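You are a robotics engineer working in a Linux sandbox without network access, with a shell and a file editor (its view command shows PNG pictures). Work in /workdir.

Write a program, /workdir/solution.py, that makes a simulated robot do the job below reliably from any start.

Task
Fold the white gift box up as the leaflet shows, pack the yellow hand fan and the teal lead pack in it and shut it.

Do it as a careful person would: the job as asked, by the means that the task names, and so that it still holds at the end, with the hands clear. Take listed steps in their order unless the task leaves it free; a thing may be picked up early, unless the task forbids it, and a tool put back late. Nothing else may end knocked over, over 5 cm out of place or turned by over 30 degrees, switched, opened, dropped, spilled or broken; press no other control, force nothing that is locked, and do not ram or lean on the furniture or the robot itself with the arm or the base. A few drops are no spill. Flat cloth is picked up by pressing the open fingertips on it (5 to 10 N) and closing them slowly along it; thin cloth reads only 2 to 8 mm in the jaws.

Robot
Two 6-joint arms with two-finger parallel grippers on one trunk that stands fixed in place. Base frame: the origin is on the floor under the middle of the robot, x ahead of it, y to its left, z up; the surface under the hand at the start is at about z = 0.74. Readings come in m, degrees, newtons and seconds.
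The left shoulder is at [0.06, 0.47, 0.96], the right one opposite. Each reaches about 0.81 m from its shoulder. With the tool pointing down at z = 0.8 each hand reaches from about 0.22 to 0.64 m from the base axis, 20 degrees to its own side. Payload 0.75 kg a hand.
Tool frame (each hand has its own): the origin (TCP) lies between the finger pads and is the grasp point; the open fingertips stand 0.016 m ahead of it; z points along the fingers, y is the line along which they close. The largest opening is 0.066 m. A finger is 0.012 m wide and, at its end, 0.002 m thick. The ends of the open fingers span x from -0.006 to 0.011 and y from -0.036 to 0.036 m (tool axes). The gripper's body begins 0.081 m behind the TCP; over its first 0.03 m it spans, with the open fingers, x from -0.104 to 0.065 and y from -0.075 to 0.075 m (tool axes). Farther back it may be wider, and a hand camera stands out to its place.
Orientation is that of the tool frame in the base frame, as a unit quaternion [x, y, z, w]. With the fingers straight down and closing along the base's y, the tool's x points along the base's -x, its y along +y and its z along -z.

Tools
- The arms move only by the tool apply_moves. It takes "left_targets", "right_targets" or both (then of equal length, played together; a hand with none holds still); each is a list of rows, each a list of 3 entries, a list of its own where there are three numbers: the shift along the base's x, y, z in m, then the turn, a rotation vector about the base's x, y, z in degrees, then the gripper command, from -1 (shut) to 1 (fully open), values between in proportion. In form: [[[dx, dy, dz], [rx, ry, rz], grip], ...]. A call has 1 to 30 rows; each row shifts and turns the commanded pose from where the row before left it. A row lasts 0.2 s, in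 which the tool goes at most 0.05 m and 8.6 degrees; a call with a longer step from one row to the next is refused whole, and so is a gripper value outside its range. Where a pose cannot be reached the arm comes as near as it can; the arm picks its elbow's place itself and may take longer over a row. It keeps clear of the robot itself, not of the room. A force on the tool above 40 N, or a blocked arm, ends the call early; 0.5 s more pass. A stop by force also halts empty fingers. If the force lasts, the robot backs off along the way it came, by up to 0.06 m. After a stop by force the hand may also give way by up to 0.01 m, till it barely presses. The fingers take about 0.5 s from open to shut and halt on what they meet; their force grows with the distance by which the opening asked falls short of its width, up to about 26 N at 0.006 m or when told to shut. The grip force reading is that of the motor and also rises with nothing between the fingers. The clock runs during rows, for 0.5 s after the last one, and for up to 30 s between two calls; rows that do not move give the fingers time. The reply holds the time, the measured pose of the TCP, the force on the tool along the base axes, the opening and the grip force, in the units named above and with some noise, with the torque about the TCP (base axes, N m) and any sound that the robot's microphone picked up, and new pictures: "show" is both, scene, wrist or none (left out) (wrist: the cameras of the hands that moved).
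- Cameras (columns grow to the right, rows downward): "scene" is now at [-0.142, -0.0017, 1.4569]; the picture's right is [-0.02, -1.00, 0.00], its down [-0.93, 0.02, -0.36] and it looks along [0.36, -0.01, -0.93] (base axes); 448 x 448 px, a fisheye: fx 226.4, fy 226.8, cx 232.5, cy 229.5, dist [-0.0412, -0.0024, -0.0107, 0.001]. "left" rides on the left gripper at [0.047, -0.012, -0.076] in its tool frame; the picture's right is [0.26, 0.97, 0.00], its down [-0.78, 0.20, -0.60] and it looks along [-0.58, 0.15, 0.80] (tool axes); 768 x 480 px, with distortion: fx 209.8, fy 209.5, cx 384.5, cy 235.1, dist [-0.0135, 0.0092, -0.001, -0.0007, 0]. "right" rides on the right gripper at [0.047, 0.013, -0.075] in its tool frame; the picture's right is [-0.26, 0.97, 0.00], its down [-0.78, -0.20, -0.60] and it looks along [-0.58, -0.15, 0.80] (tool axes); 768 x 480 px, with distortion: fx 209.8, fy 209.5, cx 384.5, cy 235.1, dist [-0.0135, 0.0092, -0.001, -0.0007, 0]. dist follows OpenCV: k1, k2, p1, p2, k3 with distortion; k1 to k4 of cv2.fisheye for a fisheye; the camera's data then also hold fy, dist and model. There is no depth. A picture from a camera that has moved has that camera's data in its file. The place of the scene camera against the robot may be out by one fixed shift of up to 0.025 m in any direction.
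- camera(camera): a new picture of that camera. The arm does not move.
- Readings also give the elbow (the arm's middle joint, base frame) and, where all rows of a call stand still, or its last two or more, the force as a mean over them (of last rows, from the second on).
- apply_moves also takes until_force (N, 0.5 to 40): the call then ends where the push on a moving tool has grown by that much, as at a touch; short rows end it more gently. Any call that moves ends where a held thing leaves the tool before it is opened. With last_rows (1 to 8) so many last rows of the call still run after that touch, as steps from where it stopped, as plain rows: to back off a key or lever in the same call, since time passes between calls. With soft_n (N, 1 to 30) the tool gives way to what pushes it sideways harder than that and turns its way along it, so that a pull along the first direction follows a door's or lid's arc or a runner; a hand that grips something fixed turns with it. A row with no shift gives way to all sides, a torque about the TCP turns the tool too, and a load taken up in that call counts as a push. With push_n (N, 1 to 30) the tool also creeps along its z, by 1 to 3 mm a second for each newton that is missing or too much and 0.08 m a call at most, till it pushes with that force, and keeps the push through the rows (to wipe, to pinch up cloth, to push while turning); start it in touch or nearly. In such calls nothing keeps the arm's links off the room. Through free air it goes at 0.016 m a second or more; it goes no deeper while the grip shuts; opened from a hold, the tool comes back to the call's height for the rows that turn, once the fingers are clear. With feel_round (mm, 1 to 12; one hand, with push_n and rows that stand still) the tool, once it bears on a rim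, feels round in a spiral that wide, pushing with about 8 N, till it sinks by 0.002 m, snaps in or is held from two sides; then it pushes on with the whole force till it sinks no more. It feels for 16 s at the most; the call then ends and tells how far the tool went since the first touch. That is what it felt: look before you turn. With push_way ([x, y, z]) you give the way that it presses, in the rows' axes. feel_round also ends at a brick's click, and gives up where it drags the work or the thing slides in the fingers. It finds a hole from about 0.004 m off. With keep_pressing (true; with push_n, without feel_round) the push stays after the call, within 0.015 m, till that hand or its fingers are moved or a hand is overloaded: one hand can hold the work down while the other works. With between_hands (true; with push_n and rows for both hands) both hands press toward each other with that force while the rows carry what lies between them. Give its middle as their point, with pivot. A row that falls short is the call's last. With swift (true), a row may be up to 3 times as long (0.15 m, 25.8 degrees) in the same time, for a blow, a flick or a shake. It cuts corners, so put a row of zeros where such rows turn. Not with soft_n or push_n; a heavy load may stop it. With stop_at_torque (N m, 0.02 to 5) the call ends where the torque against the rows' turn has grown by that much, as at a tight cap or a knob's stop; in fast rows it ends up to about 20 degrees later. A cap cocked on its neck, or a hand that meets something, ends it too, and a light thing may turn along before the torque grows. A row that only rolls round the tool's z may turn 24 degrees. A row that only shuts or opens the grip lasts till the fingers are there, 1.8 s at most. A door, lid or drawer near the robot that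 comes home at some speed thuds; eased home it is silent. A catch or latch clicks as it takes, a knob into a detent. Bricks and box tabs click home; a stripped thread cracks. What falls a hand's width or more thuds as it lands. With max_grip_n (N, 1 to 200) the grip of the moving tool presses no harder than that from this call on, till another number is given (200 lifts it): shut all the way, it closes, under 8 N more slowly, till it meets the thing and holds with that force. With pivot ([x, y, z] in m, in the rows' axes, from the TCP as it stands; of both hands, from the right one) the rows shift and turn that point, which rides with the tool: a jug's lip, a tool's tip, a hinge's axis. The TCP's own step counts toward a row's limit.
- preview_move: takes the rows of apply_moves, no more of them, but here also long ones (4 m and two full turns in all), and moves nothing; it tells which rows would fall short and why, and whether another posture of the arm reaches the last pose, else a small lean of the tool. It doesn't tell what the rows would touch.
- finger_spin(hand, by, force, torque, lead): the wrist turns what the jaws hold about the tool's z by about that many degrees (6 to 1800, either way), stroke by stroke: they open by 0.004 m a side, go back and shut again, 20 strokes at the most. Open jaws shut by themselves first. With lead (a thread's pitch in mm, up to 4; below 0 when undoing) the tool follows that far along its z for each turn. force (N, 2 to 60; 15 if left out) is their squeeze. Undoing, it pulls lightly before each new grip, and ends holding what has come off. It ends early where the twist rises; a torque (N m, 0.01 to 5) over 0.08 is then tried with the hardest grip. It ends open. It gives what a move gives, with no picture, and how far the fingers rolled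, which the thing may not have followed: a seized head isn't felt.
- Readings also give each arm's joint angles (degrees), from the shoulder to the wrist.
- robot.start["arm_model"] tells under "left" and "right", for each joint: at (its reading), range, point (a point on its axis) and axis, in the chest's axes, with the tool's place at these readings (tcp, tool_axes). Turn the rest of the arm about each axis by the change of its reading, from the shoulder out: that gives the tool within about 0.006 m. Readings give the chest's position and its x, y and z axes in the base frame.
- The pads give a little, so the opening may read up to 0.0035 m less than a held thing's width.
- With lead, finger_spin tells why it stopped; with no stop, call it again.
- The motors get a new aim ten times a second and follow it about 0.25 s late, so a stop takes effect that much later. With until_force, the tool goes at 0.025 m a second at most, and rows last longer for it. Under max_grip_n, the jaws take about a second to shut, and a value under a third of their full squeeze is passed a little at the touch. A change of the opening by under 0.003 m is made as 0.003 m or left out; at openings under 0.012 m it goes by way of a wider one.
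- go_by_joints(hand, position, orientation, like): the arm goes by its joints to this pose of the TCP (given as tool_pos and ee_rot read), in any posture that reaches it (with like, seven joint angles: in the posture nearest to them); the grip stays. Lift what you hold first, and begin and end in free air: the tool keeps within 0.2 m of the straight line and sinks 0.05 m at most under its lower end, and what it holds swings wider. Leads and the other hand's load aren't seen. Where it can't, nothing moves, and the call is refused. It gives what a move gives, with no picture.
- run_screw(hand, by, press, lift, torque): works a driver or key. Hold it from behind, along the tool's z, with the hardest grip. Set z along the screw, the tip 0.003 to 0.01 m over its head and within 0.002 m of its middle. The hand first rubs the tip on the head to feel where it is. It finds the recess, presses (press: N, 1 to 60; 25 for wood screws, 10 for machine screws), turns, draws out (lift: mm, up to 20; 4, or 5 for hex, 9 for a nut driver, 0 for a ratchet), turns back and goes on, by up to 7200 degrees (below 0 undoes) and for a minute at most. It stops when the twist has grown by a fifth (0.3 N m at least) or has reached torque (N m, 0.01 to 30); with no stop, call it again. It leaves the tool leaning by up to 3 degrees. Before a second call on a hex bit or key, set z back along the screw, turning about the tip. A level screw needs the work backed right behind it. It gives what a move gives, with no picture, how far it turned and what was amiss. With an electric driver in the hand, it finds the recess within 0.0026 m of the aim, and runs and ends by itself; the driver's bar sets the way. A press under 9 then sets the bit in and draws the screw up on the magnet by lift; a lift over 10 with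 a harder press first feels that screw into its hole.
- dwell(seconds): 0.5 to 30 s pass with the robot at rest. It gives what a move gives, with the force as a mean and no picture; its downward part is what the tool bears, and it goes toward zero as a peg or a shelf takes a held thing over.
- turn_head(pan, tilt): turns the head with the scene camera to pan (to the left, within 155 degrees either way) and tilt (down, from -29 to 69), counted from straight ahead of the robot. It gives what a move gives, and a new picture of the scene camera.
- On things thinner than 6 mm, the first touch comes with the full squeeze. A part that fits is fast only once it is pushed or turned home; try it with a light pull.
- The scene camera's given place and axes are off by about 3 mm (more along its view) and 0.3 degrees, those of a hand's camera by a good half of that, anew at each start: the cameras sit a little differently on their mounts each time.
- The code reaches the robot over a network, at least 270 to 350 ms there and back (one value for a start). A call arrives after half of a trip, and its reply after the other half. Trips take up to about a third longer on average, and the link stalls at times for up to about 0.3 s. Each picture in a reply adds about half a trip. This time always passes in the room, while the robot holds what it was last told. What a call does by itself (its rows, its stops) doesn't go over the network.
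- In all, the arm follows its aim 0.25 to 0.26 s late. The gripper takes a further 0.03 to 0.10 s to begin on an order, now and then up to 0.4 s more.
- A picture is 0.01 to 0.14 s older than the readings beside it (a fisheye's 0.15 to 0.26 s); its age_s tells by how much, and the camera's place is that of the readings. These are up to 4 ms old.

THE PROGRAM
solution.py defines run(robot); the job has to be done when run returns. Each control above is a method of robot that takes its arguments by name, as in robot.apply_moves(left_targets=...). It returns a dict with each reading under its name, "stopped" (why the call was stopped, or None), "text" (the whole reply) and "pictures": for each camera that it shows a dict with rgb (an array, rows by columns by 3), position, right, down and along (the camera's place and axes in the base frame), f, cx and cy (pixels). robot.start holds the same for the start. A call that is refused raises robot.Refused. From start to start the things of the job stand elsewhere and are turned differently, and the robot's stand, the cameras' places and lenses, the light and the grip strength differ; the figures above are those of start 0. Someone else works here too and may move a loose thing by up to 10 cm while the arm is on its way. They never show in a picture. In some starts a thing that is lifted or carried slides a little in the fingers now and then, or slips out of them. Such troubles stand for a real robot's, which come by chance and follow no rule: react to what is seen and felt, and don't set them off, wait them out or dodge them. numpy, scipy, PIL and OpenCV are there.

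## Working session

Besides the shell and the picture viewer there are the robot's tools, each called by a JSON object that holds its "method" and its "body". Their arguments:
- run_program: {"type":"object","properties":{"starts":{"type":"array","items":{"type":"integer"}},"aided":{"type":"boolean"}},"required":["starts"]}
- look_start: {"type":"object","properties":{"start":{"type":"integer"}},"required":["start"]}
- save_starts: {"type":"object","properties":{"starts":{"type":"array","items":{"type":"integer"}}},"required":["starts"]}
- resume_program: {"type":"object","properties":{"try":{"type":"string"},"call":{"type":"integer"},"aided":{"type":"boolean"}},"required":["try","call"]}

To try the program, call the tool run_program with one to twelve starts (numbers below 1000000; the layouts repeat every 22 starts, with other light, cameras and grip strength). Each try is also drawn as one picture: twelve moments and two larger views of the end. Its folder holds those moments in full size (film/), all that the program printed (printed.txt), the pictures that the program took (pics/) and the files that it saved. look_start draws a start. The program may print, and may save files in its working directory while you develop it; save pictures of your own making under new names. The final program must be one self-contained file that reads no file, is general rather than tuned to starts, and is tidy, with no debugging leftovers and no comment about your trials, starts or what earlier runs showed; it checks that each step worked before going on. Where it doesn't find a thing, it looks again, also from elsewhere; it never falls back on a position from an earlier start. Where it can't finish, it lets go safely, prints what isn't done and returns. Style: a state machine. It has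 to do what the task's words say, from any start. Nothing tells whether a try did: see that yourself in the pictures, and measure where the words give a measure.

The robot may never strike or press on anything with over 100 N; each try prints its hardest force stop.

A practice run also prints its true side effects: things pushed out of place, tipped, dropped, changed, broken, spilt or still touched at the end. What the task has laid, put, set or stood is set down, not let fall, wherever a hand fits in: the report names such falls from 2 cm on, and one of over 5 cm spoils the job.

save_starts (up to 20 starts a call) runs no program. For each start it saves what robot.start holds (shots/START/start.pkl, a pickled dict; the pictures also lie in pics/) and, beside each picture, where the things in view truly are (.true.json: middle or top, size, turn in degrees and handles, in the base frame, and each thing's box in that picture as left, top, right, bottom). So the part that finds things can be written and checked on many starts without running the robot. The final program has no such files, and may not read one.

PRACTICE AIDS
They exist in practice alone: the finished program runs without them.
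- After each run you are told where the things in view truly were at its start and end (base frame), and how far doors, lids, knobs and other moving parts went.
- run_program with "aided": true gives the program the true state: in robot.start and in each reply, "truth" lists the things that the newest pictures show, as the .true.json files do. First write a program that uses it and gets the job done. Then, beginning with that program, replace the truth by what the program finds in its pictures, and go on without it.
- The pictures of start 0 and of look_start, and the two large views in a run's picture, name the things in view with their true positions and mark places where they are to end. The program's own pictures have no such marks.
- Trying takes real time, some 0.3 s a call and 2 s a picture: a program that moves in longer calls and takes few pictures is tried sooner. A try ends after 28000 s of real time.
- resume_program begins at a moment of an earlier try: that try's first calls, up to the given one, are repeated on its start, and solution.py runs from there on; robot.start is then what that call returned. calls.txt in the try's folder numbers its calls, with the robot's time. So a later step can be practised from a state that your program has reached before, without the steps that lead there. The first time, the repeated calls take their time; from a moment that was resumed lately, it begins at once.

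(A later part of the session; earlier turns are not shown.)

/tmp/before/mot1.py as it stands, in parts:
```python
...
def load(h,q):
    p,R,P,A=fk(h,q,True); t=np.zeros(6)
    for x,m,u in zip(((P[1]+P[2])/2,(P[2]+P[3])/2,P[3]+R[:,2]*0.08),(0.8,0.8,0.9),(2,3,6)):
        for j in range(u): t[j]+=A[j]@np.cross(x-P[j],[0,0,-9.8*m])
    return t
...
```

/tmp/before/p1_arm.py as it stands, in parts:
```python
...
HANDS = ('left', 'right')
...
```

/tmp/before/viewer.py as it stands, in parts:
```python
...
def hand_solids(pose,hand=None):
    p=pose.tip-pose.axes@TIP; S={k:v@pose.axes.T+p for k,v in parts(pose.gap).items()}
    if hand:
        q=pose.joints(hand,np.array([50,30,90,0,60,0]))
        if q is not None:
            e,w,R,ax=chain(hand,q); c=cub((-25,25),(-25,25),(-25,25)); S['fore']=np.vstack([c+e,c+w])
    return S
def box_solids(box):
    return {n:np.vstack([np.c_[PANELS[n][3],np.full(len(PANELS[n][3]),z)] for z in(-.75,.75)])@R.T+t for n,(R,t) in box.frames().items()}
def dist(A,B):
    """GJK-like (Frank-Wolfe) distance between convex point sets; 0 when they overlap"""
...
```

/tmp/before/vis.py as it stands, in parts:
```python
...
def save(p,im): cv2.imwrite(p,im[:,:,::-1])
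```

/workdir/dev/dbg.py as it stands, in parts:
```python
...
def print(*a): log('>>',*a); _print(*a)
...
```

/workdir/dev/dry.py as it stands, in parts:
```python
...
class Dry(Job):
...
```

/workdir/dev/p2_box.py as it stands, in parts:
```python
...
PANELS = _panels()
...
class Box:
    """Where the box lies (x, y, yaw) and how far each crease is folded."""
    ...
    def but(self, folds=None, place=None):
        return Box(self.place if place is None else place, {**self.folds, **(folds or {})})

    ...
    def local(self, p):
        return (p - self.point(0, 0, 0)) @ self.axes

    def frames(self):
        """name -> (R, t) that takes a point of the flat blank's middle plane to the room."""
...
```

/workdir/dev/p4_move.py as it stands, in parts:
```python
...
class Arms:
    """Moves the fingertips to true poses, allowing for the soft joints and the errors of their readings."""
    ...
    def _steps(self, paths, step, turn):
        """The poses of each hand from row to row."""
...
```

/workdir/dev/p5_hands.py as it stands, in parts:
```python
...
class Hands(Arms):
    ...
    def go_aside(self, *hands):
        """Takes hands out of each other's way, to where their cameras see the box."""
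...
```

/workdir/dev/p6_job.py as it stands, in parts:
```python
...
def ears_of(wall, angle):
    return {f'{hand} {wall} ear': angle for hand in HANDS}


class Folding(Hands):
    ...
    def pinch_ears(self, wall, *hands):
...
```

```bash
cd /workdir; awk '/== fold the back wall/,/== turn in the front/' runs/093_start149/dbg.txt | grep -n "w=\|==" | cut -c1-200 | tail -32; cat dev/viewer.py | head -70
```

```text
1:== fold the back wall 80 t166
3:  insp(126+7680* 126+7680) 84 t174 [290.  -2.  -0.] err [-1.2 -1.4 -0.1] rw=90/88
5:#87 scoop<crease_win l e[-9 -6 -7] | lw=7
10:#92 scoop<crease_win l e[-8 -5 -6] | lw=67
11:#93 scoop<crease_win l e[1 0 2] | lw=84
12:#94 scoop<crease_win l e[1 0 3] w1.1 | lw=86
13:#95 crease_win<take_wing l e[0 4 1] | lw=172
14:#96 crease_win<take_wing l e[ 1 -1  2] | lw=90
15:#98 take_wing<fold_back_ l e[ 0 -2 -2] w1.1 | lw=86
17:#101 crease_bac<fold_back_ l e[-1 -2 -1] w1.1 | back=21 lw=69
18:#102 crease_bac<fold_back_ l e[-3 -3 -1] w1.1 | back=44 lw=45
19:#103 crease_bac<fold_back_ l e[-3 -4 -1] w1.4 | back=63 lid=-13 lw=35
21:#105 crease_bac<fold_back_ l e[-1 -1 -3] w1.4 | lid=-38 lw=40
22:#106 crease_bac<fold_back_ l e[-4 -1  1] w1.1 | back=67 lid=-63 lw=50
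23:#107 crease_bac<fold_back_ l e[-4 -1  2] w1.1 | back=90 lid=-80 lw=60
24:#108 crease_bac<fold_back_ l e[-1 -1  3] w1.1 | back=110 lid=-92 lw=72
26:#110 crease_bac<fold_back_ l e[ 0 -1  4] w1.1 | back=146 lbe=-5 lid=-119 lw=87 rbe=-5
27:#111 crease_bac<fold_back_ r e[ 0  1 -2] | back=149 lbe=-16 lid=-123 rbe=-16 rw=81
31:#115 crease_bac<fold_back_ l e[-5 -1 -1] w1.1 r e[-2  1 -3] | back=152 box=(279,-5,1.0,0) lbe=-46 lid=-129 rbe=-46 rw=78
32:#116 travel<crease_bac | lbe=-42 rbe=-42 rw=70
34:  insp(78+9273* 77+9303 55+9221) 118 t252 [280.   3.  -1.] err [-0.8  0.2 -0.6] back=84/83 lid=-80/-85 lbe=-25/-36 lw=88/87 rbe=-33/-34 rw=90/71
37:#121 carry<fold_back_ l e[1 1 1] | back=81 box=(390,1,0.0,0) lw=82 rbe=-29
38:  insp(257+19501* 258+19501) 124 t262 [391.   4.  -0.] err [-0.6 -1.1 -0. ] back=81/81 lid=-86/-84 lbe=-35/-36 lw=82/82 rbe=-29/-29 rw=74/71
39:== fold the front wall 124 t262
41:  insp(105+7759* 106+7757) 127 t271 [391.   4.  -0.] err [-0.9 -0.6 -0. ] back=82/83 lid=-85/-84 lbe=-35/-36 lw=78/82 rbe=-29/-29 rw=74/71
56:  insp(309+19230* 308+19230 251+18917) 147 t320 [392.   4.   2.] err [-1.3 -1.1 -0.1] front=91/92 back=83/83 lid=-86/-83 lfe=-38/-40 lbe=-36/-38 lw=80/82 rfe=-39/-40 rbe=-29/-29 rw=72/71
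57:== turn in the back ears 147 t320
58:#148 travel<pinch_ears | back=79 lid=-89 lw=84 rw=80
59:#149 pinch_ears<turn_in_ea l e[ 0  0 -2] w1.1 r e[-1 -1 -1] w1.1 | back=81 box=(389,0,2.0,0) lbe=-36 lid=-93 lw=91 rw=90
60:#150 turn_in_ea l e[-1 -1 -1] w1.1 r e[-2  0 -1] w1.1 | back=87 lbe=80 lw=80 rbe=78
66:  insp(289+18705* 287+18699 218+18444) 158 t354 [391.   5.   1.] err [-1.3 -0.4 -0.2] front=91/92 back=80/81 lid=-89/-90 lfe=-39/-40 lbe=82/81 lw=78/80 rfe=-39/-40 rbe=85/81 rw=87/90
67:== turn in the front ears 158 t354
import os,pickle,sys
D=os.path.dirname(os.path.abspath(__file__))
if 'Pose' not in globals():
    for f in('p1_arm','p2_box','p3_see','p3t_things','p4_move'): exec(open(f'{D}/{f}.py').read())
from scipy.spatial import ConvexHull
def cub(x,y,z): return np.array([[a,b,c] for a in x for b in y for c in z],float)
def parts(gap):
    P={}
    for s in(1,-1):
        P['f%+d'%s]=np.vstack([cub((-3.5,8.5),(0,2),(16,)),cub((-32,32),(5,26),(-50,)),cub((-25,25),(5,22),(-78,))])*[1,s,1]+[0,s*gap/2,0]
    P['rail']=cub((-33,28),(-75,75),(-78,-101)); P['cam']=cub((28,65),(-25,25),(-72,-95)); P['d405']=cub((-104,-33),(-22,22),(-88,-135)); P['body']=cub((-30,30),(-30,30),(-101,-200))
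    return P
def hand_solids(pose,hand=None):
    p=pose.tip-pose.axes@TIP; S={k:v@pose.axes.T+p for k,v in parts(pose.gap).items()}
    if hand:
        q=pose.joints(hand,np.array([50,30,90,0,60,0]))
        if q is not None:
            e,w,R,ax=chain(hand,q); c=cub((-25,25),(-25,25),(-25,25)); S['fore']=np.vstack([c+e,c+w])
    return S
def box_solids(box):
    return {n:np.vstack([np.c_[PANELS[n][3],np.full(len(PANELS[n][3]),z)] for z in(-.75,.75)])@R.T+t for n,(R,t) in box.frames().items()}
def dist(A,B):
    """GJK-like (Frank-Wolfe) distance between convex point sets; 0 when they overlap"""
    x=A.mean(0)-B.mean(0); S=[]
    from scipy.optimize import nnls
    for i in range(30):
        s=A[np.argmin(A@x)]-B[np.argmax(B@x)]
        if x@x-x@s<1e-2*max(np.linalg.norm(x),1e-3): break
        S.append(s); M=np.array(S).T; w,_=nnls(np.vstack([M,np.full(len(S),1e4)]),np.r_[0,0,0,1e4]); x=M@w/w.sum(); S=[a for a,b in zip(S,w) if b>0]
        if x@x<1e-4: return 0.
    return float(np.linalg.norm(x))
def near(A,B,lim=6):
    out=[]
    for a,P in A.items():
        for b,Q in B.items():
            if ((P.min(0)-Q.max(0)>lim)|(Q.min(0)-P.max(0)>lim)).any(): continue
            d=dist(P,Q)
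            if d<lim: out.append((a,b,round(d,1)))
    return out
JOINT_MIN = np.array([-175, -104, 14, -175, -105, -175]); JOINT_MAX = np.array([175, 70, 178, 175, 126, 175])
ROOM={'table':cub((100,800),(-700,700),(700,740)),'plate':cub((-100,180),(-600,600),(810,830))}
def draw(box,poses,eye,centre=None,size=(330,300),scale=0.8,text=''):
    eye=unit(eye); r=unit(np.cross(UP if abs(eye[2])<.99 else [1,0,0],eye)); u=np.cross(eye,r); c=box.point(20,0,80) if centre is None else centre
    im=np.full((size[1],size[0],3),(60,110,60),np.uint8); Z=np.full(im.shape[:2],-1e9)
    S=[(v,(255,255,255) if 'ear' not in n and 'wing' not in n else (200,220,255)) for n,v in box_solids(box).items() if not(os.environ.get('CUT') and (os.environ['CUT'] in n))]+[(cub((100,180),(-300,300),(810,830)),(60,60,60))]
    for h,p in poses.items(): S+=[(v,((230,120,90) if h=='left' else (90,120,230)) if k[0]=='f' and k!='fore' else (130,130,140)) for k,v in hand_solids(p,h).items() if not os.environ.get('FO') or (k[0]=='f' and k!='fore' and h[0] in os.environ['FO'])]
    for v,col in S:
        H=ConvexHull(v,qhull_options='QJ'); q=np.c_[size[0]/2+(v-c)@r*scale,size[1]/2-(v-c)@u*scale,(v-c)@eye]
        for t,e in zip(H.simplices,H.equations):
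            if e[:3]@eye<=1e-3: continue
            m=np.zeros(im.shape[:2],np.uint8); cv2.fillConvexPoly(m,np.round(q[t,:2]*8).astype(np.int32),1,shift=3); yy,xx=np.nonzero(m)
            if not len(yy): continue
            try: k=np.linalg.solve(np.c_[q[t,:2],np.ones(3)],q[t,2])
            except Exception: continue
            z=np.clip(k[0]*xx+k[1]*yy+k[2],q[t,2].min(),q[t,2].max()); ok=z>Z[yy,xx]; Z[yy[ok],xx[ok]]=z[ok]
            im[yy[ok],xx[ok]]=np.array(col)*(0.62+0.38*(e[:3]@unit(eye+0.7*u+0.4*r)))
    cv2.putText(im,text,(3,12),0,.4,(255,255,0)); return im
def sheet(ims,cols,name='/workdir/v.png'):
    ims=ims+[np.zeros_like(ims[0])]*(-len(ims)%cols)
    cv2.imwrite(name,np.vstack([np.hstack(ims[i:i+cols]) for i in range(0,len(ims),cols)])[...,::-1])
def logged(l):
    r=l['r']; P={}
    for h in HANDS:
        p,R=forward(h,joint_readings(r,h)+l['error'][h][:6]); P[h]=Pose(p+R@TIP,R,r[h+'_width']*1000)
    b=Box(np.array(l['tb'][:3],float)+l.get('gauge',0),{n:l['tf'].get(n,0) for n in FOLDS}); return b,P
EYES={'f':[-1,0,0.001],'l':[0,1,0.001],'r':[0,-1,0.001],'t':[0,0,1],'a':[-1,0.8,0.8],'b':[-1,-0.8,0.8],'c':[0.6,1,0.7],'k':[1,0,0.001]}
if __name__=='__main__':
    import glob
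    L=pickle.load(open(sorted(glob.glob(f'/workdir/runs/{sys.argv[1]}*'))[-1]+'/log.pkl','rb')); ims=[]
    for a in sys.argv[3:]:
```

```bash
cd /workdir; cat > dev/r3.py <<'E'
import sys,os
sys.argv=['x']; __file__='/workdir/dev/dry.py'
exec(open('/workdir/dev/dry.py').read().split("if __name__=='__main__':")[0])
np.set_printoptions(precision=1,suppress=True,linewidth=200)
def case(place,folds,draw_=False):
    m=Dry((300,0,0)); m.box=m.plan=Box(place).but({'front':90,'back':83,'lid':-84,'left wing':71,'right wing':71,**ears_of('front',-38),**ears_of('back',-33),**folds})
    m.mute=True; m.go_aside(*HANDS); rows=[]
    def move(paths,step=30,turn=7,**k):
        for poses in Arms._steps(m,paths,5,2):
            m.goal.update(poses); rows.append(dict(m.goal))
    m.move=move; m.pinch_ears('back',*HANDS)
    B=box_solids(m.box); last=None
    for g in rows:
        p=g['right']; t=m.local('right',p.tip)
        if t[2]>160: continue
        S=hand_solids(p); rear=max(('f+1','f-1'),key=lambda k:S[k][:8,0].mean())
        tip=S[rear][:4]
        print(t,'gap %.0f'%p.gap,'rear tip',m.local('right',tip.mean(0)),'tip-wing %.1f finger-wing %.1f'%(dist(tip,B['right wing']),dist(S[rear],B['right wing'])),'tip-ear %.1f'%dist(S[rear],B['right back ear']))
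    return m,rows
if __name__=='__main__':
    m,rows=case((400,5,3.2),{'right back ear':-31,'right wing':73})
    R,t=m.box.frames()['right wing']; print(np.array([m.local('right',np.r_[p,0]@R.T+t) for p in PANELS['right wing'][3]]))
E
python3 dev/r3.py
```

```text
[ 81.8 144.3 155.5] gap 36 rear tip [ 98.  134.5 153.5] tip-wing 19.5 finger-wing 19.5 tip-ear 86.3
[ 81.8 144.3 150.6] gap 36 rear tip [ 98.  134.5 148.6] tip-wing 16.0 finger-wing 16.0 tip-ear 81.6
[ 81.8 144.3 145.7] gap 36 rear tip [ 98.  134.5 143.7] tip-wing 12.5 finger-wing 12.5 tip-ear 77.0
[ 81.8 144.3 140.8] gap 36 rear tip [ 98.  134.5 138.8] tip-wing 9.1 finger-wing 9.1 tip-ear 72.4
[ 81.8 144.3 135.9] gap 36 rear tip [ 98.  134.5 133.9] tip-wing 5.6 finger-wing 5.6 tip-ear 67.9
[ 81.8 144.3 131. ] gap 36 rear tip [ 98.  134.5 129.1] tip-wing 2.2 finger-wing 2.2 tip-ear 63.4
[ 81.8 144.3 126.2] gap 36 rear tip [ 98.  134.5 124.2] tip-wing 2.4 finger-wing 0.1 tip-ear 58.9
[ 81.8 144.3 121.3] gap 36 rear tip [ 98.  134.5 119.3] tip-wing 3.9 finger-wing 0.0 tip-ear 54.5
[ 81.8 144.3 116.4] gap 36 rear tip [ 98.  134.5 114.4] tip-wing 5.3 finger-wing 0.0 tip-ear 50.2
[ 81.8 144.3 111.5] gap 36 rear tip [ 98.  134.5 109.5] tip-wing 6.7 finger-wing 0.0 tip-ear 45.9
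[ 81.8 144.3 106.6] gap 36 rear tip [ 98.  134.5 104.6] tip-wing 8.2 finger-wing 0.0 tip-ear 41.7
[ 81.8 144.3 101.7] gap 36 rear tip [ 98.  134.5  99.8] tip-wing 9.6 finger-wing 0.0 tip-ear 37.6
[ 81.8 144.3  96.9] gap 36 rear tip [ 98.  134.5  94.9] tip-wing 11.0 finger-wing 0.0 tip-ear 33.7
[ 81.8 144.3  92. ] gap 36 rear tip [ 98.  134.5  90. ] tip-wing 12.4 finger-wing 0.0 tip-ear 30.0
[ 81.2 144.3  87. ] gap 36 rear tip [ 97.4 134.5  85. ] tip-wing 13.9 finger-wing 0.0 tip-ear 26.2
[ 80.6 144.3  82.1] gap 36 rear tip [ 96.8 134.5  80.1] tip-wing 15.3 finger-wing 0.0 tip-ear 22.8
[ 80.  144.3  77.1] gap 36 rear tip [ 96.2 134.5  75.1] tip-wing 16.8 finger-wing 0.0 tip-ear 20.0
[ 79.4 144.3  72.1] gap 36 rear tip [ 95.6 134.5  70.1] tip-wing 18.3 finger-wing 0.0 tip-ear 18.1
[ 78.8 144.3  67.2] gap 36 rear tip [ 94.9 134.5  65.2] tip-wing 19.8 finger-wing 0.0 tip-ear 17.3
[ 78.2 144.3  62.2] gap 36 rear tip [ 94.3 134.5  60.2] tip-wing 22.2 finger-wing 0.0 tip-ear 17.2
[ 77.6 144.3  57.2] gap 36 rear tip [ 93.7 134.5  55.3] tip-wing 25.4 finger-wing 0.0 tip-ear 17.3
[ 77.  144.3  52.3] gap 36 rear tip [ 93.1 134.5  50.3] tip-wing 29.1 finger-wing 0.0 tip-ear 17.3
[ 76.3 144.3  47.3] gap 36 rear tip [ 92.5 134.5  45.3] tip-wing 33.1 finger-wing 0.0 tip-ear 17.3
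[ 76.3 144.3  47.3] gap 0 rear tip [ 77.2 143.8  47.2] tip-wing 37.9 finger-wing 0.0 tip-ear 0.0
[[163.1 110.   73.4]
 [139.2 129.2 136.5]
 [110.2 129.2 137. ]
 [ 93.1 126.1 127.3]
 [ 80.8 122.3 115. ]
 [ 70.6 117.9 100.9]
 [ 65.4 113.8  87.6]
 [ 63.6 110.   75.2]]
```

```bash
cd /workdir; python3 - <<'E'
from PIL import Image
d='runs/094_start206/pics/'
fs=['356_left','369_left','383_left','384_right','420_left','424_left']
im=Image.new('RGB',(2*640,3*400))
for i,f in enumerate(fs):
    im.paste(Image.open(d+f+'.png').rotate(180).resize((640,400)),((i%2)*640,(i//2)*400))
im.save('v.png')
E
awk 'NR>=318 && NR<=392' runs/094_start206/calls.txt | awk '{printf "%s:%.1f%s ", $1, $2-p, ($4=="apply_moves"?"":$4); p=$2}'; echo; echo; awk 'NR>=295' runs/094_start200/calls.txt | awk '{printf "%s:%.1f%s ", $1, $2-p, ($4=="apply_moves"?"":$4); p=$2}'
```

```text
318:710.9 319:2.3 320:3.3 321:0.3camera 322:0.5camera 323:2.0 324:3.0 325:3.3 326:3.8 327:2.3 328:2.0 329:2.4 330:2.2 331:2.1 332:2.0 333:1.8 334:1.9 335:0.3camera 336:0.5camera 337:0.5camera 338:4.3 339:1.4 340:1.5 341:2.0 342:2.0 343:2.1 344:1.8 345:1.6 346:1.6 347:2.3 348:1.6 349:2.0 350:1.0 351:1.3 352:1.2 353:1.3 354:1.2 355:1.2 356:1.2 357:1.3 358:1.2 359:2.5 360:1.2go_by_joints 361:1.1go_by_joints 362:1.0 363:2.4 364:1.4 365:1.6 366:1.2 367:1.5 368:3.8dwell 369:2.4 370:3.8 371:1.6 372:0.2camera 373:0.6camera 374:6.5 375:1.4 376:0.3camera 377:5.4 378:1.1go_by_joints 379:1.0go_by_joints 380:1.5 381:1.8 382:2.0 383:0.3camera 384:0.5camera 385:0.5camera 386:6.2 387:1.4 388:2.0 389:1.7 390:1.2 391:1.5 392:3.8dwell 

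295:685.1 296:2.3 297:3.3 298:0.4camera 299:0.5camera 300:1.9 301:3.1 302:3.3 303:3.8 304:2.3 305:2.0 306:2.5 307:2.2 308:2.1 309:2.1 310:1.9 311:1.8 312:0.4camera 313:0.5camera 314:0.5camera 315:4.4 316:1.5 317:1.4 318:1.9 319:2.0 320:2.1 321:1.8 322:1.7 323:1.6 324:2.2 325:2.0 326:1.7 327:1.7 328:1.1 329:1.4 330:1.4 331:1.5 332:1.4 333:1.5 334:2.1 335:1.1go_by_joints 336:1.1go_by_joints 337:1.0 338:2.2 339:2.3 340:1.5 341:1.7 342:1.2 343:1.5 344:3.9dwell 345:2.4 346:3.9 347:0.4camera 348:0.5camera 349:6.8 350:1.5 351:0.4camera 352:5.4 
```

View /workdir/v.png

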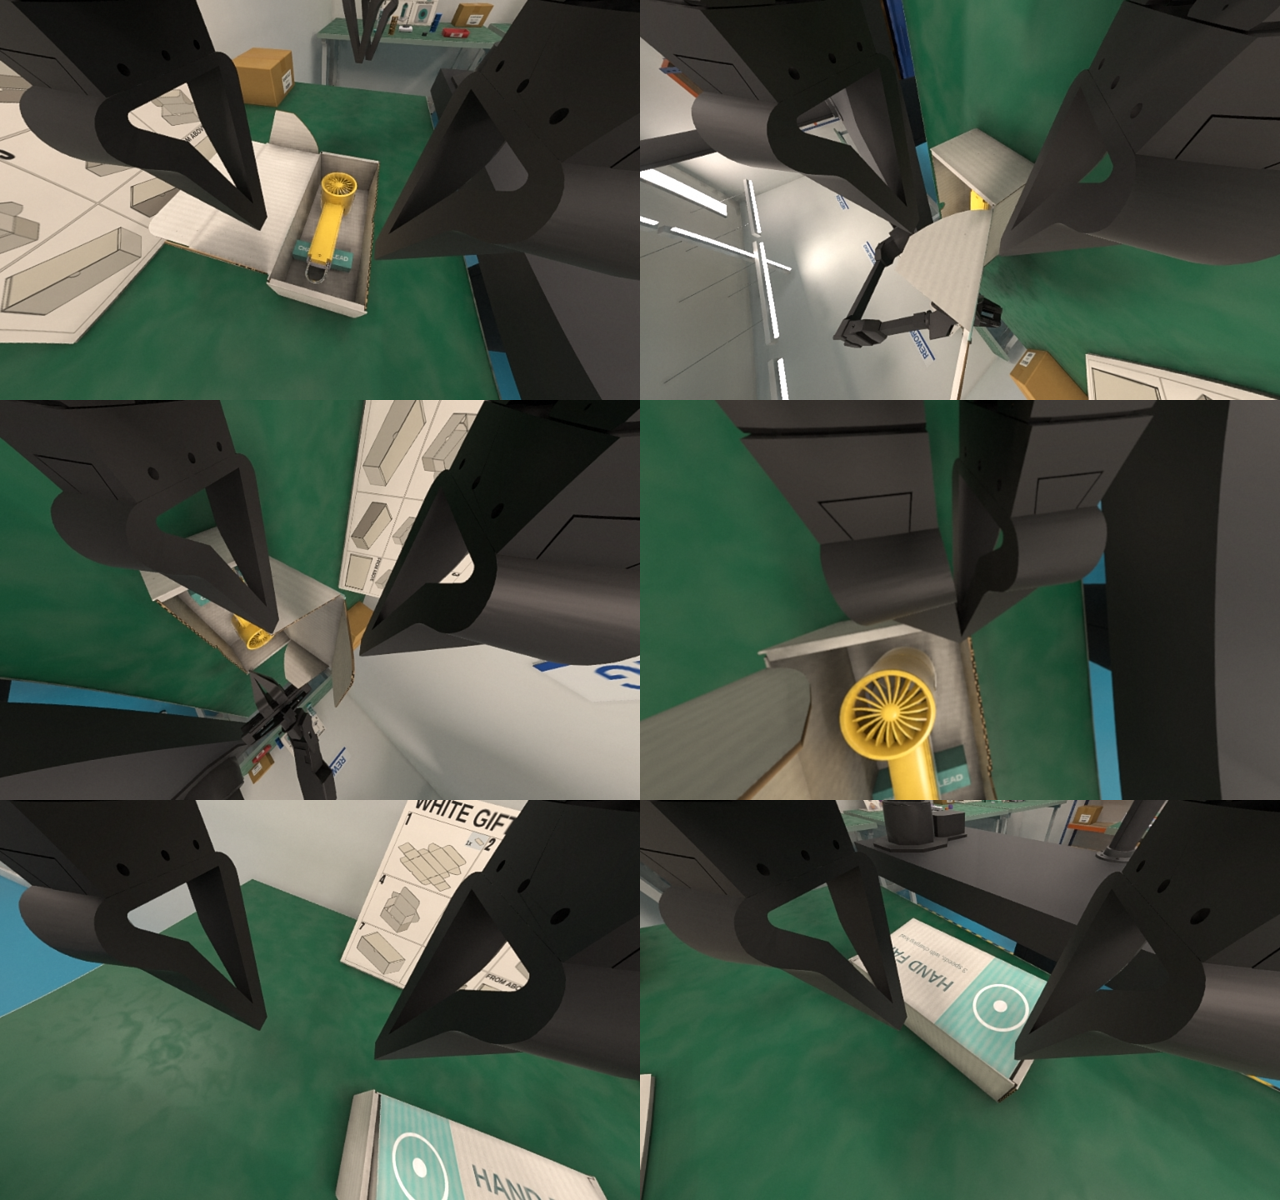

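```bash
cd /workdir
cp solution.py sol_094.py
cat > solution.py <<'E'
def run(robot):
    seen = {}
    for r in [robot.start] + [robot.camera(camera=c) for c in ('scene', 'left', 'right')]:
        for t in r.get('truth') or []:
            if 'now' in t: seen[t['name'].replace('white gift box ', '')] = t['now']
    print({k: v for k, v in seen.items() if 'lid' in k or 'flap' in k})
E
python3 - <<'E'
import json
for t in json.load(open('/workdir/shots/206/pics/000_scene.true.json')):
    if 'fan' in str(t) or 'pack' in str(t): print(t)
E
for d in runs/0[789]*_start*; do [ -f $d/dbg.txt ] && python3 - $d <<'E'
import sys,re
t=open(sys.argv[1]+'/dbg.txt').read()
l=re.findall(r'\blw=(\d+)(?!/)\b',t); r=re.findall(r'\brw=(\d+)(?!/)\b',t); lid=re.findall(r'\blid=(-?\d+)(?!/)\b',t)
if l and r and lid and 'tuck' in t and max(int(l[-1]),int(r[-1]))>=99: print(sys.argv[1][5:],'lw',l[-1],'rw',r[-1],'lid',lid[-1],'troubles',t.count('Trouble'))
E
done
```

```text
070_start14 lw 101 rw 104 lid 32 troubles 0
072_start24 lw 102 rw 104 lid 38 troubles 0
072_start25 lw 101 rw 104 lid 38 troubles 0
072_start27 lw 101 rw 104 lid -1 troubles 0
072_start28 lw 118 rw 104 lid 91 troubles 0
072_start29 lw 118 rw 104 lid 91 troubles 0
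072_start33 lw 100 rw 104 lid 91 troubles 0
073_start33 lw 102 rw 102 lid 9 troubles 0
075_start24 lw 101 rw 90 lid 91 troubles 0
081_start68 lw 99 rw 89 lid 91 troubles 2
087_start110 lw 89 rw 113 lid 89 troubles 7
090_start115 lw 104 rw 100 lid -34 troubles 7
090_start116 lw 94 rw 99 lid 2 troubles 4
090_start117 lw 104 rw 93 lid -23 troubles 7
090_start122 lw 94 rw 99 lid -9 troubles 6
093_start156 lw 100 rw 93 lid 91 troubles 1
```

{"method": "resume_program", "body": {"try": "094_start206", "call": 358, "aided": true}}

```text
start 206: the program ran to its end; ended at 784 s after 3 calls; force stops 0; side effects: gift box lid is still touched; gift box flap is still touched; gift box right dust is still touched; gift box right roll is still touched; picture: runs/096_start206/film.png
truly, at the start (base frame, m): white gift box middle [0.296, -0.035, 0.741], turned -106.0 degrees; yellow hand fan middle [0.389, 0.4, 0.774], turned 90.0 degrees; white gift box inside top [0.3, -0.036, 0.742], turned -106.0 degrees; teal lead pack middle [0.542, -0.295, 0.751], turned -152.0 degrees; white gift box right back ear middle [0.343, -0.194, 0.741], turned to 0.0 degrees (shut 90.0, open 0.0); white gift box back wall middle [0.384, -0.061, 0.741], turned to -0.0 degrees (shut 90.0, open 0.0); white gift box right outer wall middle [0.253, -0.185, 0.741], turned to -0.0 degrees (shut 90.0, open 0.0); white gift box right wall top middle [0.242, -0.223, 0.741], turned to 0.0 degrees (shut 90.0, open 0.0); white gift box right lid wing middle [0.432, -0.218, 0.741], turned to 0.0 degrees (shut 90.0, open 0.0); white gift box lid middle [0.47, -0.086, 0.741], turned to -0.0 degrees (shut 90.0, open 0.0); white gift box right front ear middle [0.172, -0.145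, 0.741], turned to -0.0 degrees (shut 90.0, open 0.0); white gift box front wall middle [0.209, -0.01, 0.741], turned to -0.0 degrees (shut 90.0, open 0.0); white gift box right inner wall middle [0.231, -0.261, 0.741], turned to 0.0 degrees (shut 90.0, open 0.0); white gift box left wall top middle [0.351, 0.153, 0.741], turned to 0.0 degrees (shut 90.0, open 0.0); white gift box left outer wall middle [0.34, 0.115, 0.741], turned to -0.0 degrees (shut 90.0, open 0.0); white gift box left inner wall middle [0.362, 0.19, 0.741], turned to 0.0 degrees (shut 90.0, open 0.0)
truly, at the end (base frame, m): white gift box middle [0.373, -0.001, 0.741], turned -89.0 degrees; yellow hand fan middle [0.38, 0.001, 0.786], turned 90.0 degrees; white gift box inside top [0.377, -0.001, 0.742], turned -89.0 degrees; teal lead pack middle [0.379, 0.05, 0.753], turned -179.0 degrees; white gift box tuck flap middle [0.359, -0.002, 0.857], turned to 144.8 degrees (shut 90.0, open 0.0); white gift box lid middle [0.39, -0.001, 0.853], turned to 44.6 degrees (shut 90.0, open 0.0); white gift box right lid wing middle [0.371, -0.108, 0.834], turned to 96.4 degrees (shut 90.0, open 0.0); white gift box right wall top middle [0.374, -0.118, 0.816], turned to 97.1 degrees (shut 90.0, open 0.0); white gift box right outer wall middle [0.374, -0.12, 0.779], turned to 89.6 degrees (shut 90.0, open 0.0); white gift box right inner wall middle [0.374, -0.115, 0.778], turned to 82.3 degrees (shut 90.0, open 0.0); white gift box front wall middle [0.32, -0.002, 0.778], turned to 90.3 degrees (shut 90.0, open 0.0); white gift box back wall middle [0.427, -0.001, 0.779], turned to 89.8 degrees (shut 90.0, open 0.0); white gift box left lid wing middle [0.369, 0.107, 0.834], turned to 92.7 degrees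 (shut 90.0, open 0.0); white gift box left inner wall middle [0.372, 0.112, 0.779], turned to 93.0 degrees (shut 90.0, open 0.0); white gift box left outer wall middle [0.372, 0.117, 0.779], turned to 89.7 degrees (shut 90.0, open 0.0); white gift box left front ear middle [0.342, 0.114, 0.777], turned to 89.5 degrees (shut 90.0, open 0.0)
truly, parts that move: white gift box right back ear turns from 90 (shut) to 0 (open) degrees: 0 at the start, -75.3 to 154.5 on the way, 89.5 at the end; white gift box back wall turns from 90 (shut) to 0 (open) degrees: -0 at the start, -0 to 165.6 on the way, 89.8 at the end; white gift box right outer wall turns from 90 (shut) to 0 (open) degrees: -0 at the start, -0 to 90.3 on the way, 89.6 at the end; white gift box right wall top turns from 90 (shut) to 0 (open) degrees: 0 at the start, 0 to 97.1 on the way, 97.1 at the end; white gift box right lid wing turns from 90 (shut) to 0 (open) degrees: 0 at the start, 0 to 172 on the way, 96.4 at the end; white gift box lid turns from 90 (shut) to 0 (open) degrees: -0 at the start, -140 to 44.6 on the way, 44.6 at the end; white gift box right front ear turns from 90 (shut) to 0 (open) degrees: -0 at the start, -71.4 to 165 on the way, 89.5 at the end; white gift box front wall turns from 90 (shut) to 0 (open) degrees: -0 at the start, -0 to 162.2 on the way, 90.3 at the end
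{'tuck flap': 144.8, 'lid': 44.6, 'right lid wing': 96.4, 'left lid wing': 92.7}
```

```bash
cd /workdir; cp sol_094.py solution.py; grep -n "lw=" runs/072_start28/dbg.txt | tail -8 | cut -c1-220; grep "fan=" runs/072_start28/dbg.txt | tail -2 | cut -c1-200; echo; awk '/== tuck/,0' runs/093_start156/dbg.txt | cut -c1-170 | head -60; python3 - <<'E'
import pickle
L=pickle.load(open('/workdir/runs/093_start156/log.pkl','rb'))
for k,t in L[-1]['tt'].items():
    if 'fan' in k or 'pack' in k: print(t)
E
```

```text
79:#97 release_wi<back_wall l e[ 0  1 -2] | box=(379,13,-1.0,0) lw=82 ro=0
80:  look 101 t217 [383.   6.  -1.] err [-1.  -2.1 -0.1] 267 back=75/76(3) lid=-85/-85(8) lw=82/82(27) rw=72/71(22) lbe=-22/-22(24) rbe=-15/-16(45)
162:  look 199 t459 [388.  15.   1.] err [-2.1 -1.1 -0.5] 221 lid=-82/-83(6) lw=85/81(11) rw=86/81(15)
193:  look 231 t536 [384.  17.   0.] err [-1.5 -0.7 -0.1] 197 lid=-83/-82(11) lw=90/81(12) rw=92/81(17)
221:#261 fold_wings<stage l e[ 2  5 -3] w3.6 r e[ 2  1 -1] w4.4 | back=90 box=(382,21,0.0,0) fan=(376,31,779,92,6) lid=-69 lw=172 pack=(411,80,753,-76,0) rw=172
225:#264 unclamp_wi<swing_lid l e[0 0 1] | box=(381,4,0.0,0) fan=(375,14,778,91,4) lw=101 pack=(409,63,753,-76,0)
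262:#299 tuck_flap<stage l e[0 3 5] | flap=96 lw=104 pack=(415,59,753,-78,0)
263:#301 tuck_flap<stage l e[-1  3  2] | box=(384,2,-1.0,0) fan=(378,11,776,89,1) flap=88 lid=91 lw=118 pack=(420,55,753,-85,0)
#298 tuck_flap<stage l e[0 2 7] | fan=(378,13,777,89,3) lid=82 pack=(414,60,753,-77,0)
#301 tuck_flap<stage l e[-1  3  2] | box=(384,2,-1.0,0) fan=(378,11,776,89,1) flap=88 lid=91 lw=118 pack=(420,55,753,-85,0)

== tuck the flap in 324 t735
  look(368) 327 t735 [368.  -2.   4.] err [-3.3  1.  -0.3] lid=-11/0 flap=51/53 lw=90/100 rw=90/92
#328 tuck_flap l e[ 1  0 22] | lid=-13 rt=97
#329 settle<tuck_flap l e[1 0 1] | fan=(369,-3,788,93,12)
#330 tuck_flap l e[ 1 -1  6] | ri=83
#331 tuck_flap l e[ 2 -1  3] | lid=-2
#332 tuck_flap l e[ 1 -2  3] | lid=8
#333 tuck_flap l e[ 1 -2  3] | flap=60 lid=18
#334 tuck_flap l e[2 0 3] | flap=70 lid=24
#335 tuck_flap l e[4 0 1] | flap=88 lid=26
#336 tuck_flap l e[7 2 0] | box=(370,-3,2.0,1) fan=(373,-5,787,91,12) flap=104 lid=29 pack=(374,53,755,-176,1)
#337 squeeze_ro<tuck_flap l e[ 8  4 -3] | flap=111
  . roof 115 115
  !! 338 stopped in row 3 (left hand): the held thing left the tool; the commanded pose is now the measured one []
#341 squeeze_ro<tuck_flap l e[10  4 -3] | flap=113
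  . roof 116 119
  !! 342 stopped in row 4 (left hand): the held thing left the tool; the commanded pose is now the measured one []
#345 squeeze_ro<tuck_flap l e[ 9  5 -2] | lid=32 pack=(375,52,753,-176,0)
  . roof 118 119
#346 squeeze_ro<tuck_flap l e[ 9  5 -1] | 
  . roof 118 121
  . roof 118 121
#347 tuck_flap l e[2 0 1] | back=88
  . roof 116 122
#348 lower_roof<tuck_flap l e[4 0 2] | lid=38
  . roof 119 124
#349 lower_roof<tuck_flap l e[ 5 -1  2] | lid=42
  . roof 123 125
#350 lower_roof<tuck_flap l e[4 0 2] | lid=46
  . roof 128 125
  !! 351 stopped in row 3 (left hand): the held thing left the tool; the commanded pose is now the measured one []
#354 lower_roof<tuck_flap l e[ 3 -3  3] | box=(372,-4,1.0,0) fan=(376,-6,786,90,11) flap=111 lid=53 pack=(378,51,753,-177,0)
  . roof 133 123
#355 lower_roof<tuck_flap l e[ 4 -3  5] | lid=56
  . roof 136 124
#356 lower_roof<tuck_flap l e[ 2 -3  2] | flap=113 lid=62
  . roof 143 125
#357 lower_roof<tuck_flap l e[ 1 -3  1] | back=86 lid=67
  . roof 149 127
#358 tuck_flap r e[ 4 -2  1] | back=88 box=(380,-4,-1.0,0) fan=(383,-7,786,87,11) flap=110 lid=65 pack=(388,51,753,-180,0)
  . roof 149 129
#359 tuck_flap l e[-2 -1 -1] | back=91 flap=104 front=89 lid=71
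== press the lid shut 359 t788
#360 press_lid l e[-1 -1 -1] | flap=101 lid=77
#361 press_lid l e[ 0  0 -2] | flap=94 lid=86
#362 press_lid l e[ 0  2 -4] | flap=88 lid=91
#363 press_lid l e[ 0  2 -5] | 
#365 press_lid l e[ 1 -2  0] | pack=(388,51,753,180,0)
  insp(289+5799* 290+5801 288+5782) 369 t806 [384.  -6.  -2.] err [-1.5 -0.2 -0. ] lid=79/91 flap=90/88 lw=90/100 rw=90/92
>> Done: the box is folded, packed and shut.
{'name': 'yellow hand fan', 'centre': [0.383, -0.006, 0.786], 'size': [0.188, 0.06, 0.067], 'yaw': 87.0, 'tilt': 11, 'foot_top_z': [0.734, 0.837]}
{'name': 'teal lead pack', 'centre': [0.388, 0.051, 0.753], 'size': [0.09, 0.024, 0.022], 'yaw': 180.0, 'tilt': 0, 'foot_top_z': [0.742, 0.764]}
```

```bash
cd /workdir; awk '/== tuck/,0' runs/093_start148/dbg.txt | cut -c1-170 | head -50; cat dev/q7.py; python3 dev/q7.py 092; python3 dev/q7.py 091
```

```text
== tuck the flap in 312 t732
  look(419) 315 t732 [376.  -1.  -0.] err [-1.4  1.1 -0.5] lid=-7/-10 flap=51/52 lw=90/93 rw=90/93
#316 tuck_flap l e[-2  0 16] | pack=(387,48,754,5,0) ri=83
#317 settle<tuck_flap l e[ 0 -1 -1] | box=(381,-5,0.0,0)
#318 tuck_flap l e[ 0 -1  3] | 
#319 tuck_flap l e[ 1 -1  2] | fan=(384,-6,787,90,12) lid=-1
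#320 tuck_flap l e[ 0 -2  2] | flap=54 lid=9 pack=(385,48,754,5,0)
#321 tuck_flap l e[ 0 -2  1] | flap=59 lid=18
#322 tuck_flap l e[ 2 -1  2] | flap=70 lid=24
#323 tuck_flap l e[ 2  0 -1] | flap=88 lid=27
#324 tuck_flap l e[ 8  3 -2] | flap=108 lid=29
#325 squeeze_ro<tuck_flap l e[ 8  4 -4] | flap=115
  . roof 116 115
#326 squeeze_ro<tuck_flap l e[ 8  4 -4] | lid=27
  . roof 118 116
#327 squeeze_ro<tuck_flap l e[ 9  5 -5] | flap=120
  . roof 119 121
  . roof 119 121
#328 tuck_flap l e[ 1  0 -2] | flap=123
  . roof 119 123
#329 lower_roof<tuck_flap l e[3 0 1] | lid=31
  . roof 121 123
#330 lower_roof<tuck_flap l e[ 3 -1  1] | lid=36
  . roof 126 123
#331 lower_roof<tuck_flap l e[ 3 -1  1] | lid=41
  . roof 130 124
#332 lower_roof<tuck_flap l e[ 4 -1  2] | lid=43
  . roof 133 125
#333 lower_roof<tuck_flap l e[ 6 -2  6] | flap=125
  . roof 134 126
#334 lower_roof<tuck_flap l e[ 9 -2  8] | flap=128 rw=95
  . roof 135 127
#335 lower_roof<tuck_flap l e[12  0 10] | flap=134
  . roof 136 133
#336 tuck_flap r e[ 1 -2  1] | box=(381,-7,0.0,0) flap=131 lid=55 rw=93
  . roof 145 130
#337 tuck_flap l e[-1 -1 -1] | flap=106 lid=68
== press the lid shut 337 t773
#338 press_lid l e[-1 -1 -2] | flap=102 lid=76
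#339 press_lid l e[-1 -1 -3] | flap=93 lid=86
#340 press_lid l e[-1  1 -3] | flap=88 lid=91
#341 press_lid l e[-1  2 -4] | 
#343 press_lid l e[ 0 -1  0] | 
  insp(303+5495* 304+5496 283+5529) 347 t792 [375.  -2.   0.] err [-0.7  1.4  0.2] lid=102/91 flap=90/88 lw=90/93 rw=90/93
>> Done: the box is folded, packed and shut.
"""tuck statistics"""
import sys,glob
exec(open('/workdir/dev/viewer.py').read().split("if __name__")[0])
np.set_printoptions(precision=1,suppress=True,linewidth=200)
for d in sorted(glob.glob(f'/workdir/runs/{sys.argv[1]}*_start*')):
    try: L=pickle.load(open(d+'/log.pkl','rb')); T=open(d+'/dbg.txt').read().split('\n')
    except Exception: continue
    a=[int(t.split()[-2]) for t in T if t.startswith('== tuck')]; b=[int(t.split()[-2]) for t in T if t.startswith('== press')]
    if not a or not b: continue
    S=[l for l in L if a[0]<l['n']<=b[0] and l['tb']]
    k=[i for i,l in enumerate(S) if l['tag'].startswith('lower')][0]-1
    bx,P=logged(S[k]); S2=[l for l in S[k:] if l['control']=='apply_moves']
    lag=[logged(l)[1]['left'].tip[2]-l['goal']['left']['tip'][2] for l in S2[1:-1]]
    print(d.split('start')[1].rjust(3),'rim',bx.local(P['right'].tip).round(),'rw %.0f'%S[k]['tf']['right wing'],'dx',S2[-1]['tb'][0]-S[0]['tb'][0],'lid',*['%.0f'%l['tf']['lid'] for l in S2],'| flap',*['%.0f'%l['tf']['flap'] for l in S2],'| lag',*['%.0f'%x for x in lag],'| stops',sum(bool(l['r']['stopped']) for l in S[k:]))
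136 rim [ -52. -110.   80.] rw 95 dx 10 lid 30 32 37 42 46 51 58 67 67 65 69 | flap 113 113 113 113 113 113 113 113 110 105 105 | lag 5 6 6 6 6 4 2 1 1 | stops 1
137 rim [ -50. -108.   78.] rw 93 dx 6 lid 33 37 41 42 42 43 42 55 59 70 | flap 116 116 116 116 118 120 120 119 122 104 | lag 1 1 3 7 11 10 2 1 | stops 0
138 rim [ -50. -109.   78.] rw 96 dx 5 lid 30 33 38 42 47 51 61 62 67 | flap 113 113 113 113 113 113 113 113 106 | lag 2 3 3 3 3 -2 -4 | stops 0
139 rim [ -46. -111.   79.] rw 92 dx -1 lid 29 32 36 41 45 50 53 56 57 67 | flap 120 122 121 123 123 123 124 129 128 106 | lag 0 1 -1 -0 0 2 2 1 | stops 0
140 rim [ -51. -106.   77.] rw 94 dx -1 lid 32 35 39 43 43 43 44 55 60 69 | flap 122 124 124 124 124 126 128 126 129 105 | lag 0 0 1 4 8 10 1 -1 | stops 0
141 rim [ -46. -111.   79.] rw 94 dx 1 lid 33 40 43 48 53 58 65 66 69 | flap 113 113 113 113 113 113 113 113 105 | lag 2 3 3 2 3 -0 -1 | stops 0
142 rim [ -49. -112.   78.] rw 96 dx 12 lid 35 38 44 48 53 62 64 65 71 | flap 113 113 113 113 113 105 106 106 104 | lag 3 5 5 5 6 -3 -4 | stops 1
143 rim [ -46. -112.   79.] rw 91 dx 0 lid 30 32 36 40 45 49 54 58 59 66 | flap 119 116 116 116 118 120 120 124 124 106 | lag 5 6 5 4 4 4 2 1 | stops 0
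144 rim [ -49. -106.   79.] rw 93 dx 2 lid 33 40 44 48 52 56 63 63 69 | flap 113 113 113 113 113 113 113 113 105 | lag -1 -0 1 0 1 0 -1 | stops 0
145 rim [ -49. -110.   79.] rw 95 dx 3 lid 35 39 43 49 54 58 64 65 70 | flap 113 113 113 113 113 113 113 113 104 | lag 1 2 1 1 1 1 -2 | stops 0
150 rim [ -45. -107.   77.] rw 96 dx 8 lid 32 32 34 37 42 46 49 49 56 60 65 | flap 113 113 113 111 113 113 113 113 112 113 107 | lag 7 5 8 8 7 10 9 6 2 | stops 1
153 rim [ -46. -108.   79.] rw 92 dx 4 lid 33 38 42 47 51 55 64 64 70 | flap 113 113 113 113 113 113 113 113 105 | lag 3 3 3 3 3 -1 -2 | stops 0
124 rim [ -46. -110.   79.] rw 94 dx 8 lid 31 37 43 47 52 57 64 66 66 68 | flap 113 113 113 113 113 113 113 112 113 105 | lag 2 3 4 3 3 0 -2 -3 | stops 1
125 rim [ -48. -107.   76.] rw 92 dx -3 lid 29 32 37 40 41 41 41 56 66 | flap 122 121 121 121 122 124 124 122 106 | lag 2 2 3 7 12 11 2 | stops 0
126 rim [ -55. -109.   76.] rw 95 dx 11 lid 33 37 42 47 52 56 66 65 64 67 73 | flap 113 113 113 113 113 113 109 106 104 107 103 | lag 3 4 3 3 3 1 0 1 -2 | stops 1
127 rim [ -48. -109.   78.] rw 96 dx 3 lid 31 35 41 45 50 54 58 64 63 68 | flap 113 113 113 113 113 113 113 113 112 105 | lag 3 2 3 3 3 3 0 -0 | stops 2
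128 rim [ -45. -107.   79.] rw 92 dx -4 lid 33 33 37 41 41 41 42 54 65 | flap 127 128 128 128 129 130 132 130 107 | lag -2 -0 -0 4 7 10 0 | stops 0
129 rim [ -48. -108.   77.] rw 97 dx 17 lid 30 35 39 43 48 52 59 69 69 68 72 | flap 113 113 113 113 113 113 113 105 106 104 104 | lag 2 3 3 3 3 1 -1 -1 -0 | stops 1
130 rim [ -49. -108.   78.] rw 93 dx 0 lid 32 36 40 43 43 43 44 58 68 | flap 122 122 122 122 122 124 124 124 106 | lag 1 2 3 7 10 10 -0 | stops 0
131 rim [ -50. -109.   80.] rw 93 dx -10 lid 36 37 41 45 49 53 56 57 57 68 | flap 128 128 128 128 128 130 130 136 136 106 | lag -0 -0 -0 1 1 0 2 1 | stops 0
132 rim [ -45. -114.   79.] rw 92 dx 5 lid 36 39 47 49 51 56 60 64 64 71 | flap 113 113 108 107 109 110 111 109 106 104 | lag 2 4 -1 2 0 1 -0 -2 | stops 1
133 rim [ -47. -109.   77.] rw 96 dx 4 lid 27 31 36 40 45 51 54 60 60 67 | flap 113 113 113 113 113 108 108 111 110 106 | lag 6 7 6 8 11 6 3 1 | stops 1
134 rim [ -52. -106.   77.] rw 94 dx 19 lid 35 38 39 43 48 53 58 63 68 65 72 | flap 113 113 113 113 113 113 113 113 113 106 104 | lag 3 8 3 4 3 2 2 3 1 | stops 1
135 rim [ -50. -107.   77.] rw 96 dx 9 lid 27 34 37 44 49 54 61 60 61 70 | flap 113 113 113 113 113 113 113 113 113 104 | lag 4 5 5 4 5 1 2 0 | stops 1
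```

```bash
cd /workdir; cat > dev/q15.py <<'E'
"""changes of the box during travel moves, by state"""
import glob,pickle,sys,collections,numpy as np
A=collections.defaultdict(list); N=0
for pat in sys.argv[1:]:
  for d in sorted(glob.glob(f'/workdir/runs/{pat}_start*')):
    try: L=pickle.load(open(d+'/log.pkl','rb')); T=open(d+'/dbg.txt').read().split('\n')
    except Exception: continue
    N+=1; S=[(int(t.split()[-2]),' '.join(t.split()[1:-2])) for t in T if t.startswith('==')]
    prev=None
    for l in L:
        st=[s for n,s in S if n<l['n']][-1]
        if prev and l['tb'] and prev['tb'] and l['tag'].split('<')[0] in('travel','settle','let_go','release'):
            for k,v in l['tf'].items():
                dv=v-prev['tf'].get(k,v)
                if abs(dv)>4: A[st,l['tag'],k].append((round(dv),d[-3:]))
            dv=np.abs(np.subtract(l['tb'][:3],prev['tb'][:3]))
            if dv[:2].max()>4 or dv[2]>2: A[st,l['tag'],'BOX'].append((int(dv.max()),d[-3:]))
        prev=l
print(N,'runs')
for k,v in A.items():
    v.sort(key=lambda x:-abs(x[0])); print(*k,sep=' | ',end=' : '); print(len(v),'med',int(np.median([x[0] for x in v])),'top',*['%d(%s)'%x for x in v[:3]])
E
python3 dev/q15.py 091 092 093
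```

```text
36 runs
fold the back wall | travel<crease_bac | left back ear : 29 med 5 top 7(137) 6(141) 6(143)
fold the back wall | travel<crease_bac | right back ear : 29 med 5 top 7(137) 6(141) 6(143)
fold the back wall | travel<crease_bac | left wing : 9 med -7 top -12(144) -11(166) -8(124)
turn in the back ears | travel<pinch_ears | back : 21 med -4 top -6(154) -5(127) -5(131)
turn in the back ears | travel<pinch_ears | left wing : 16 med 6 top 9(166) 8(124) 8(136)
turn in the back ears | travel<pinch_ears | lid : 28 med -6 top -11(157) -9(130) -8(128)
turn in the back ears | travel<pinch_ears | right wing : 28 med 8 top 10(125) 10(127) 10(135)
fold the back wall | travel<scoop | left wing : 7 med -47 top -47(125) -47(130) -47(139)
fold the back wall | travel<crease_bac | right wing : 21 med -8 top -9(127) -9(131) -9(150)
fold the left side | travel<hold | lid : 10 med 4 top 6(135) 5(127) 5(131)
centre the flat box | travel<scoop | left wing : 3 med -46 top -48(146) -46(144) -45(136)
centre the flat box | travel<scoop | right wing : 4 med -47 top -48(145) -47(138) -47(140)
fold the front wall | travel<scoop | front : 1 med -12 top -12(137)
fold the back wall | travel<scoop | right wing : 2 med -47 top -47(144) -47(156)
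squeeze the front ears | travel<confirm | front : 1 med -12 top -12(144)
squeeze the front ears | travel<confirm | lid : 1 med 11 top 11(144)
squeeze the front ears | travel<confirm | right front ear : 1 med -42 top -42(144)
squeeze the front ears | travel<confirm | BOX : 1 med 23 top 23(144)
fold the left side | travel<back_off | left outer : 2 med -27 top -35(144) -20(156)
fold the left side | travel<back_off | left top : 1 med -6 top -6(144)
fold the left side | travel<back_off | left back ear : 1 med -8 top -8(144)
fold the left side | travel<back_off | left inner : 1 med -7 top -7(144)
fold the left side | travel<back_off | left front ear : 1 med -8 top -8(144)
fold the left side | travel<take_wing | back : 1 med -4 top -4(144)
fold the right side | travel<hold | front : 1 med 6 top 6(144)
fold the left side | travel<scoop | left outer : 3 med -21 top -33(156) -21(156) -15(156)
fold the left side | travel<scoop | left top : 2 med -1 top -6(156) 4(156)
fold the left side | travel<scoop | left inner : 2 med -4 top -38(156) 29(156)
```

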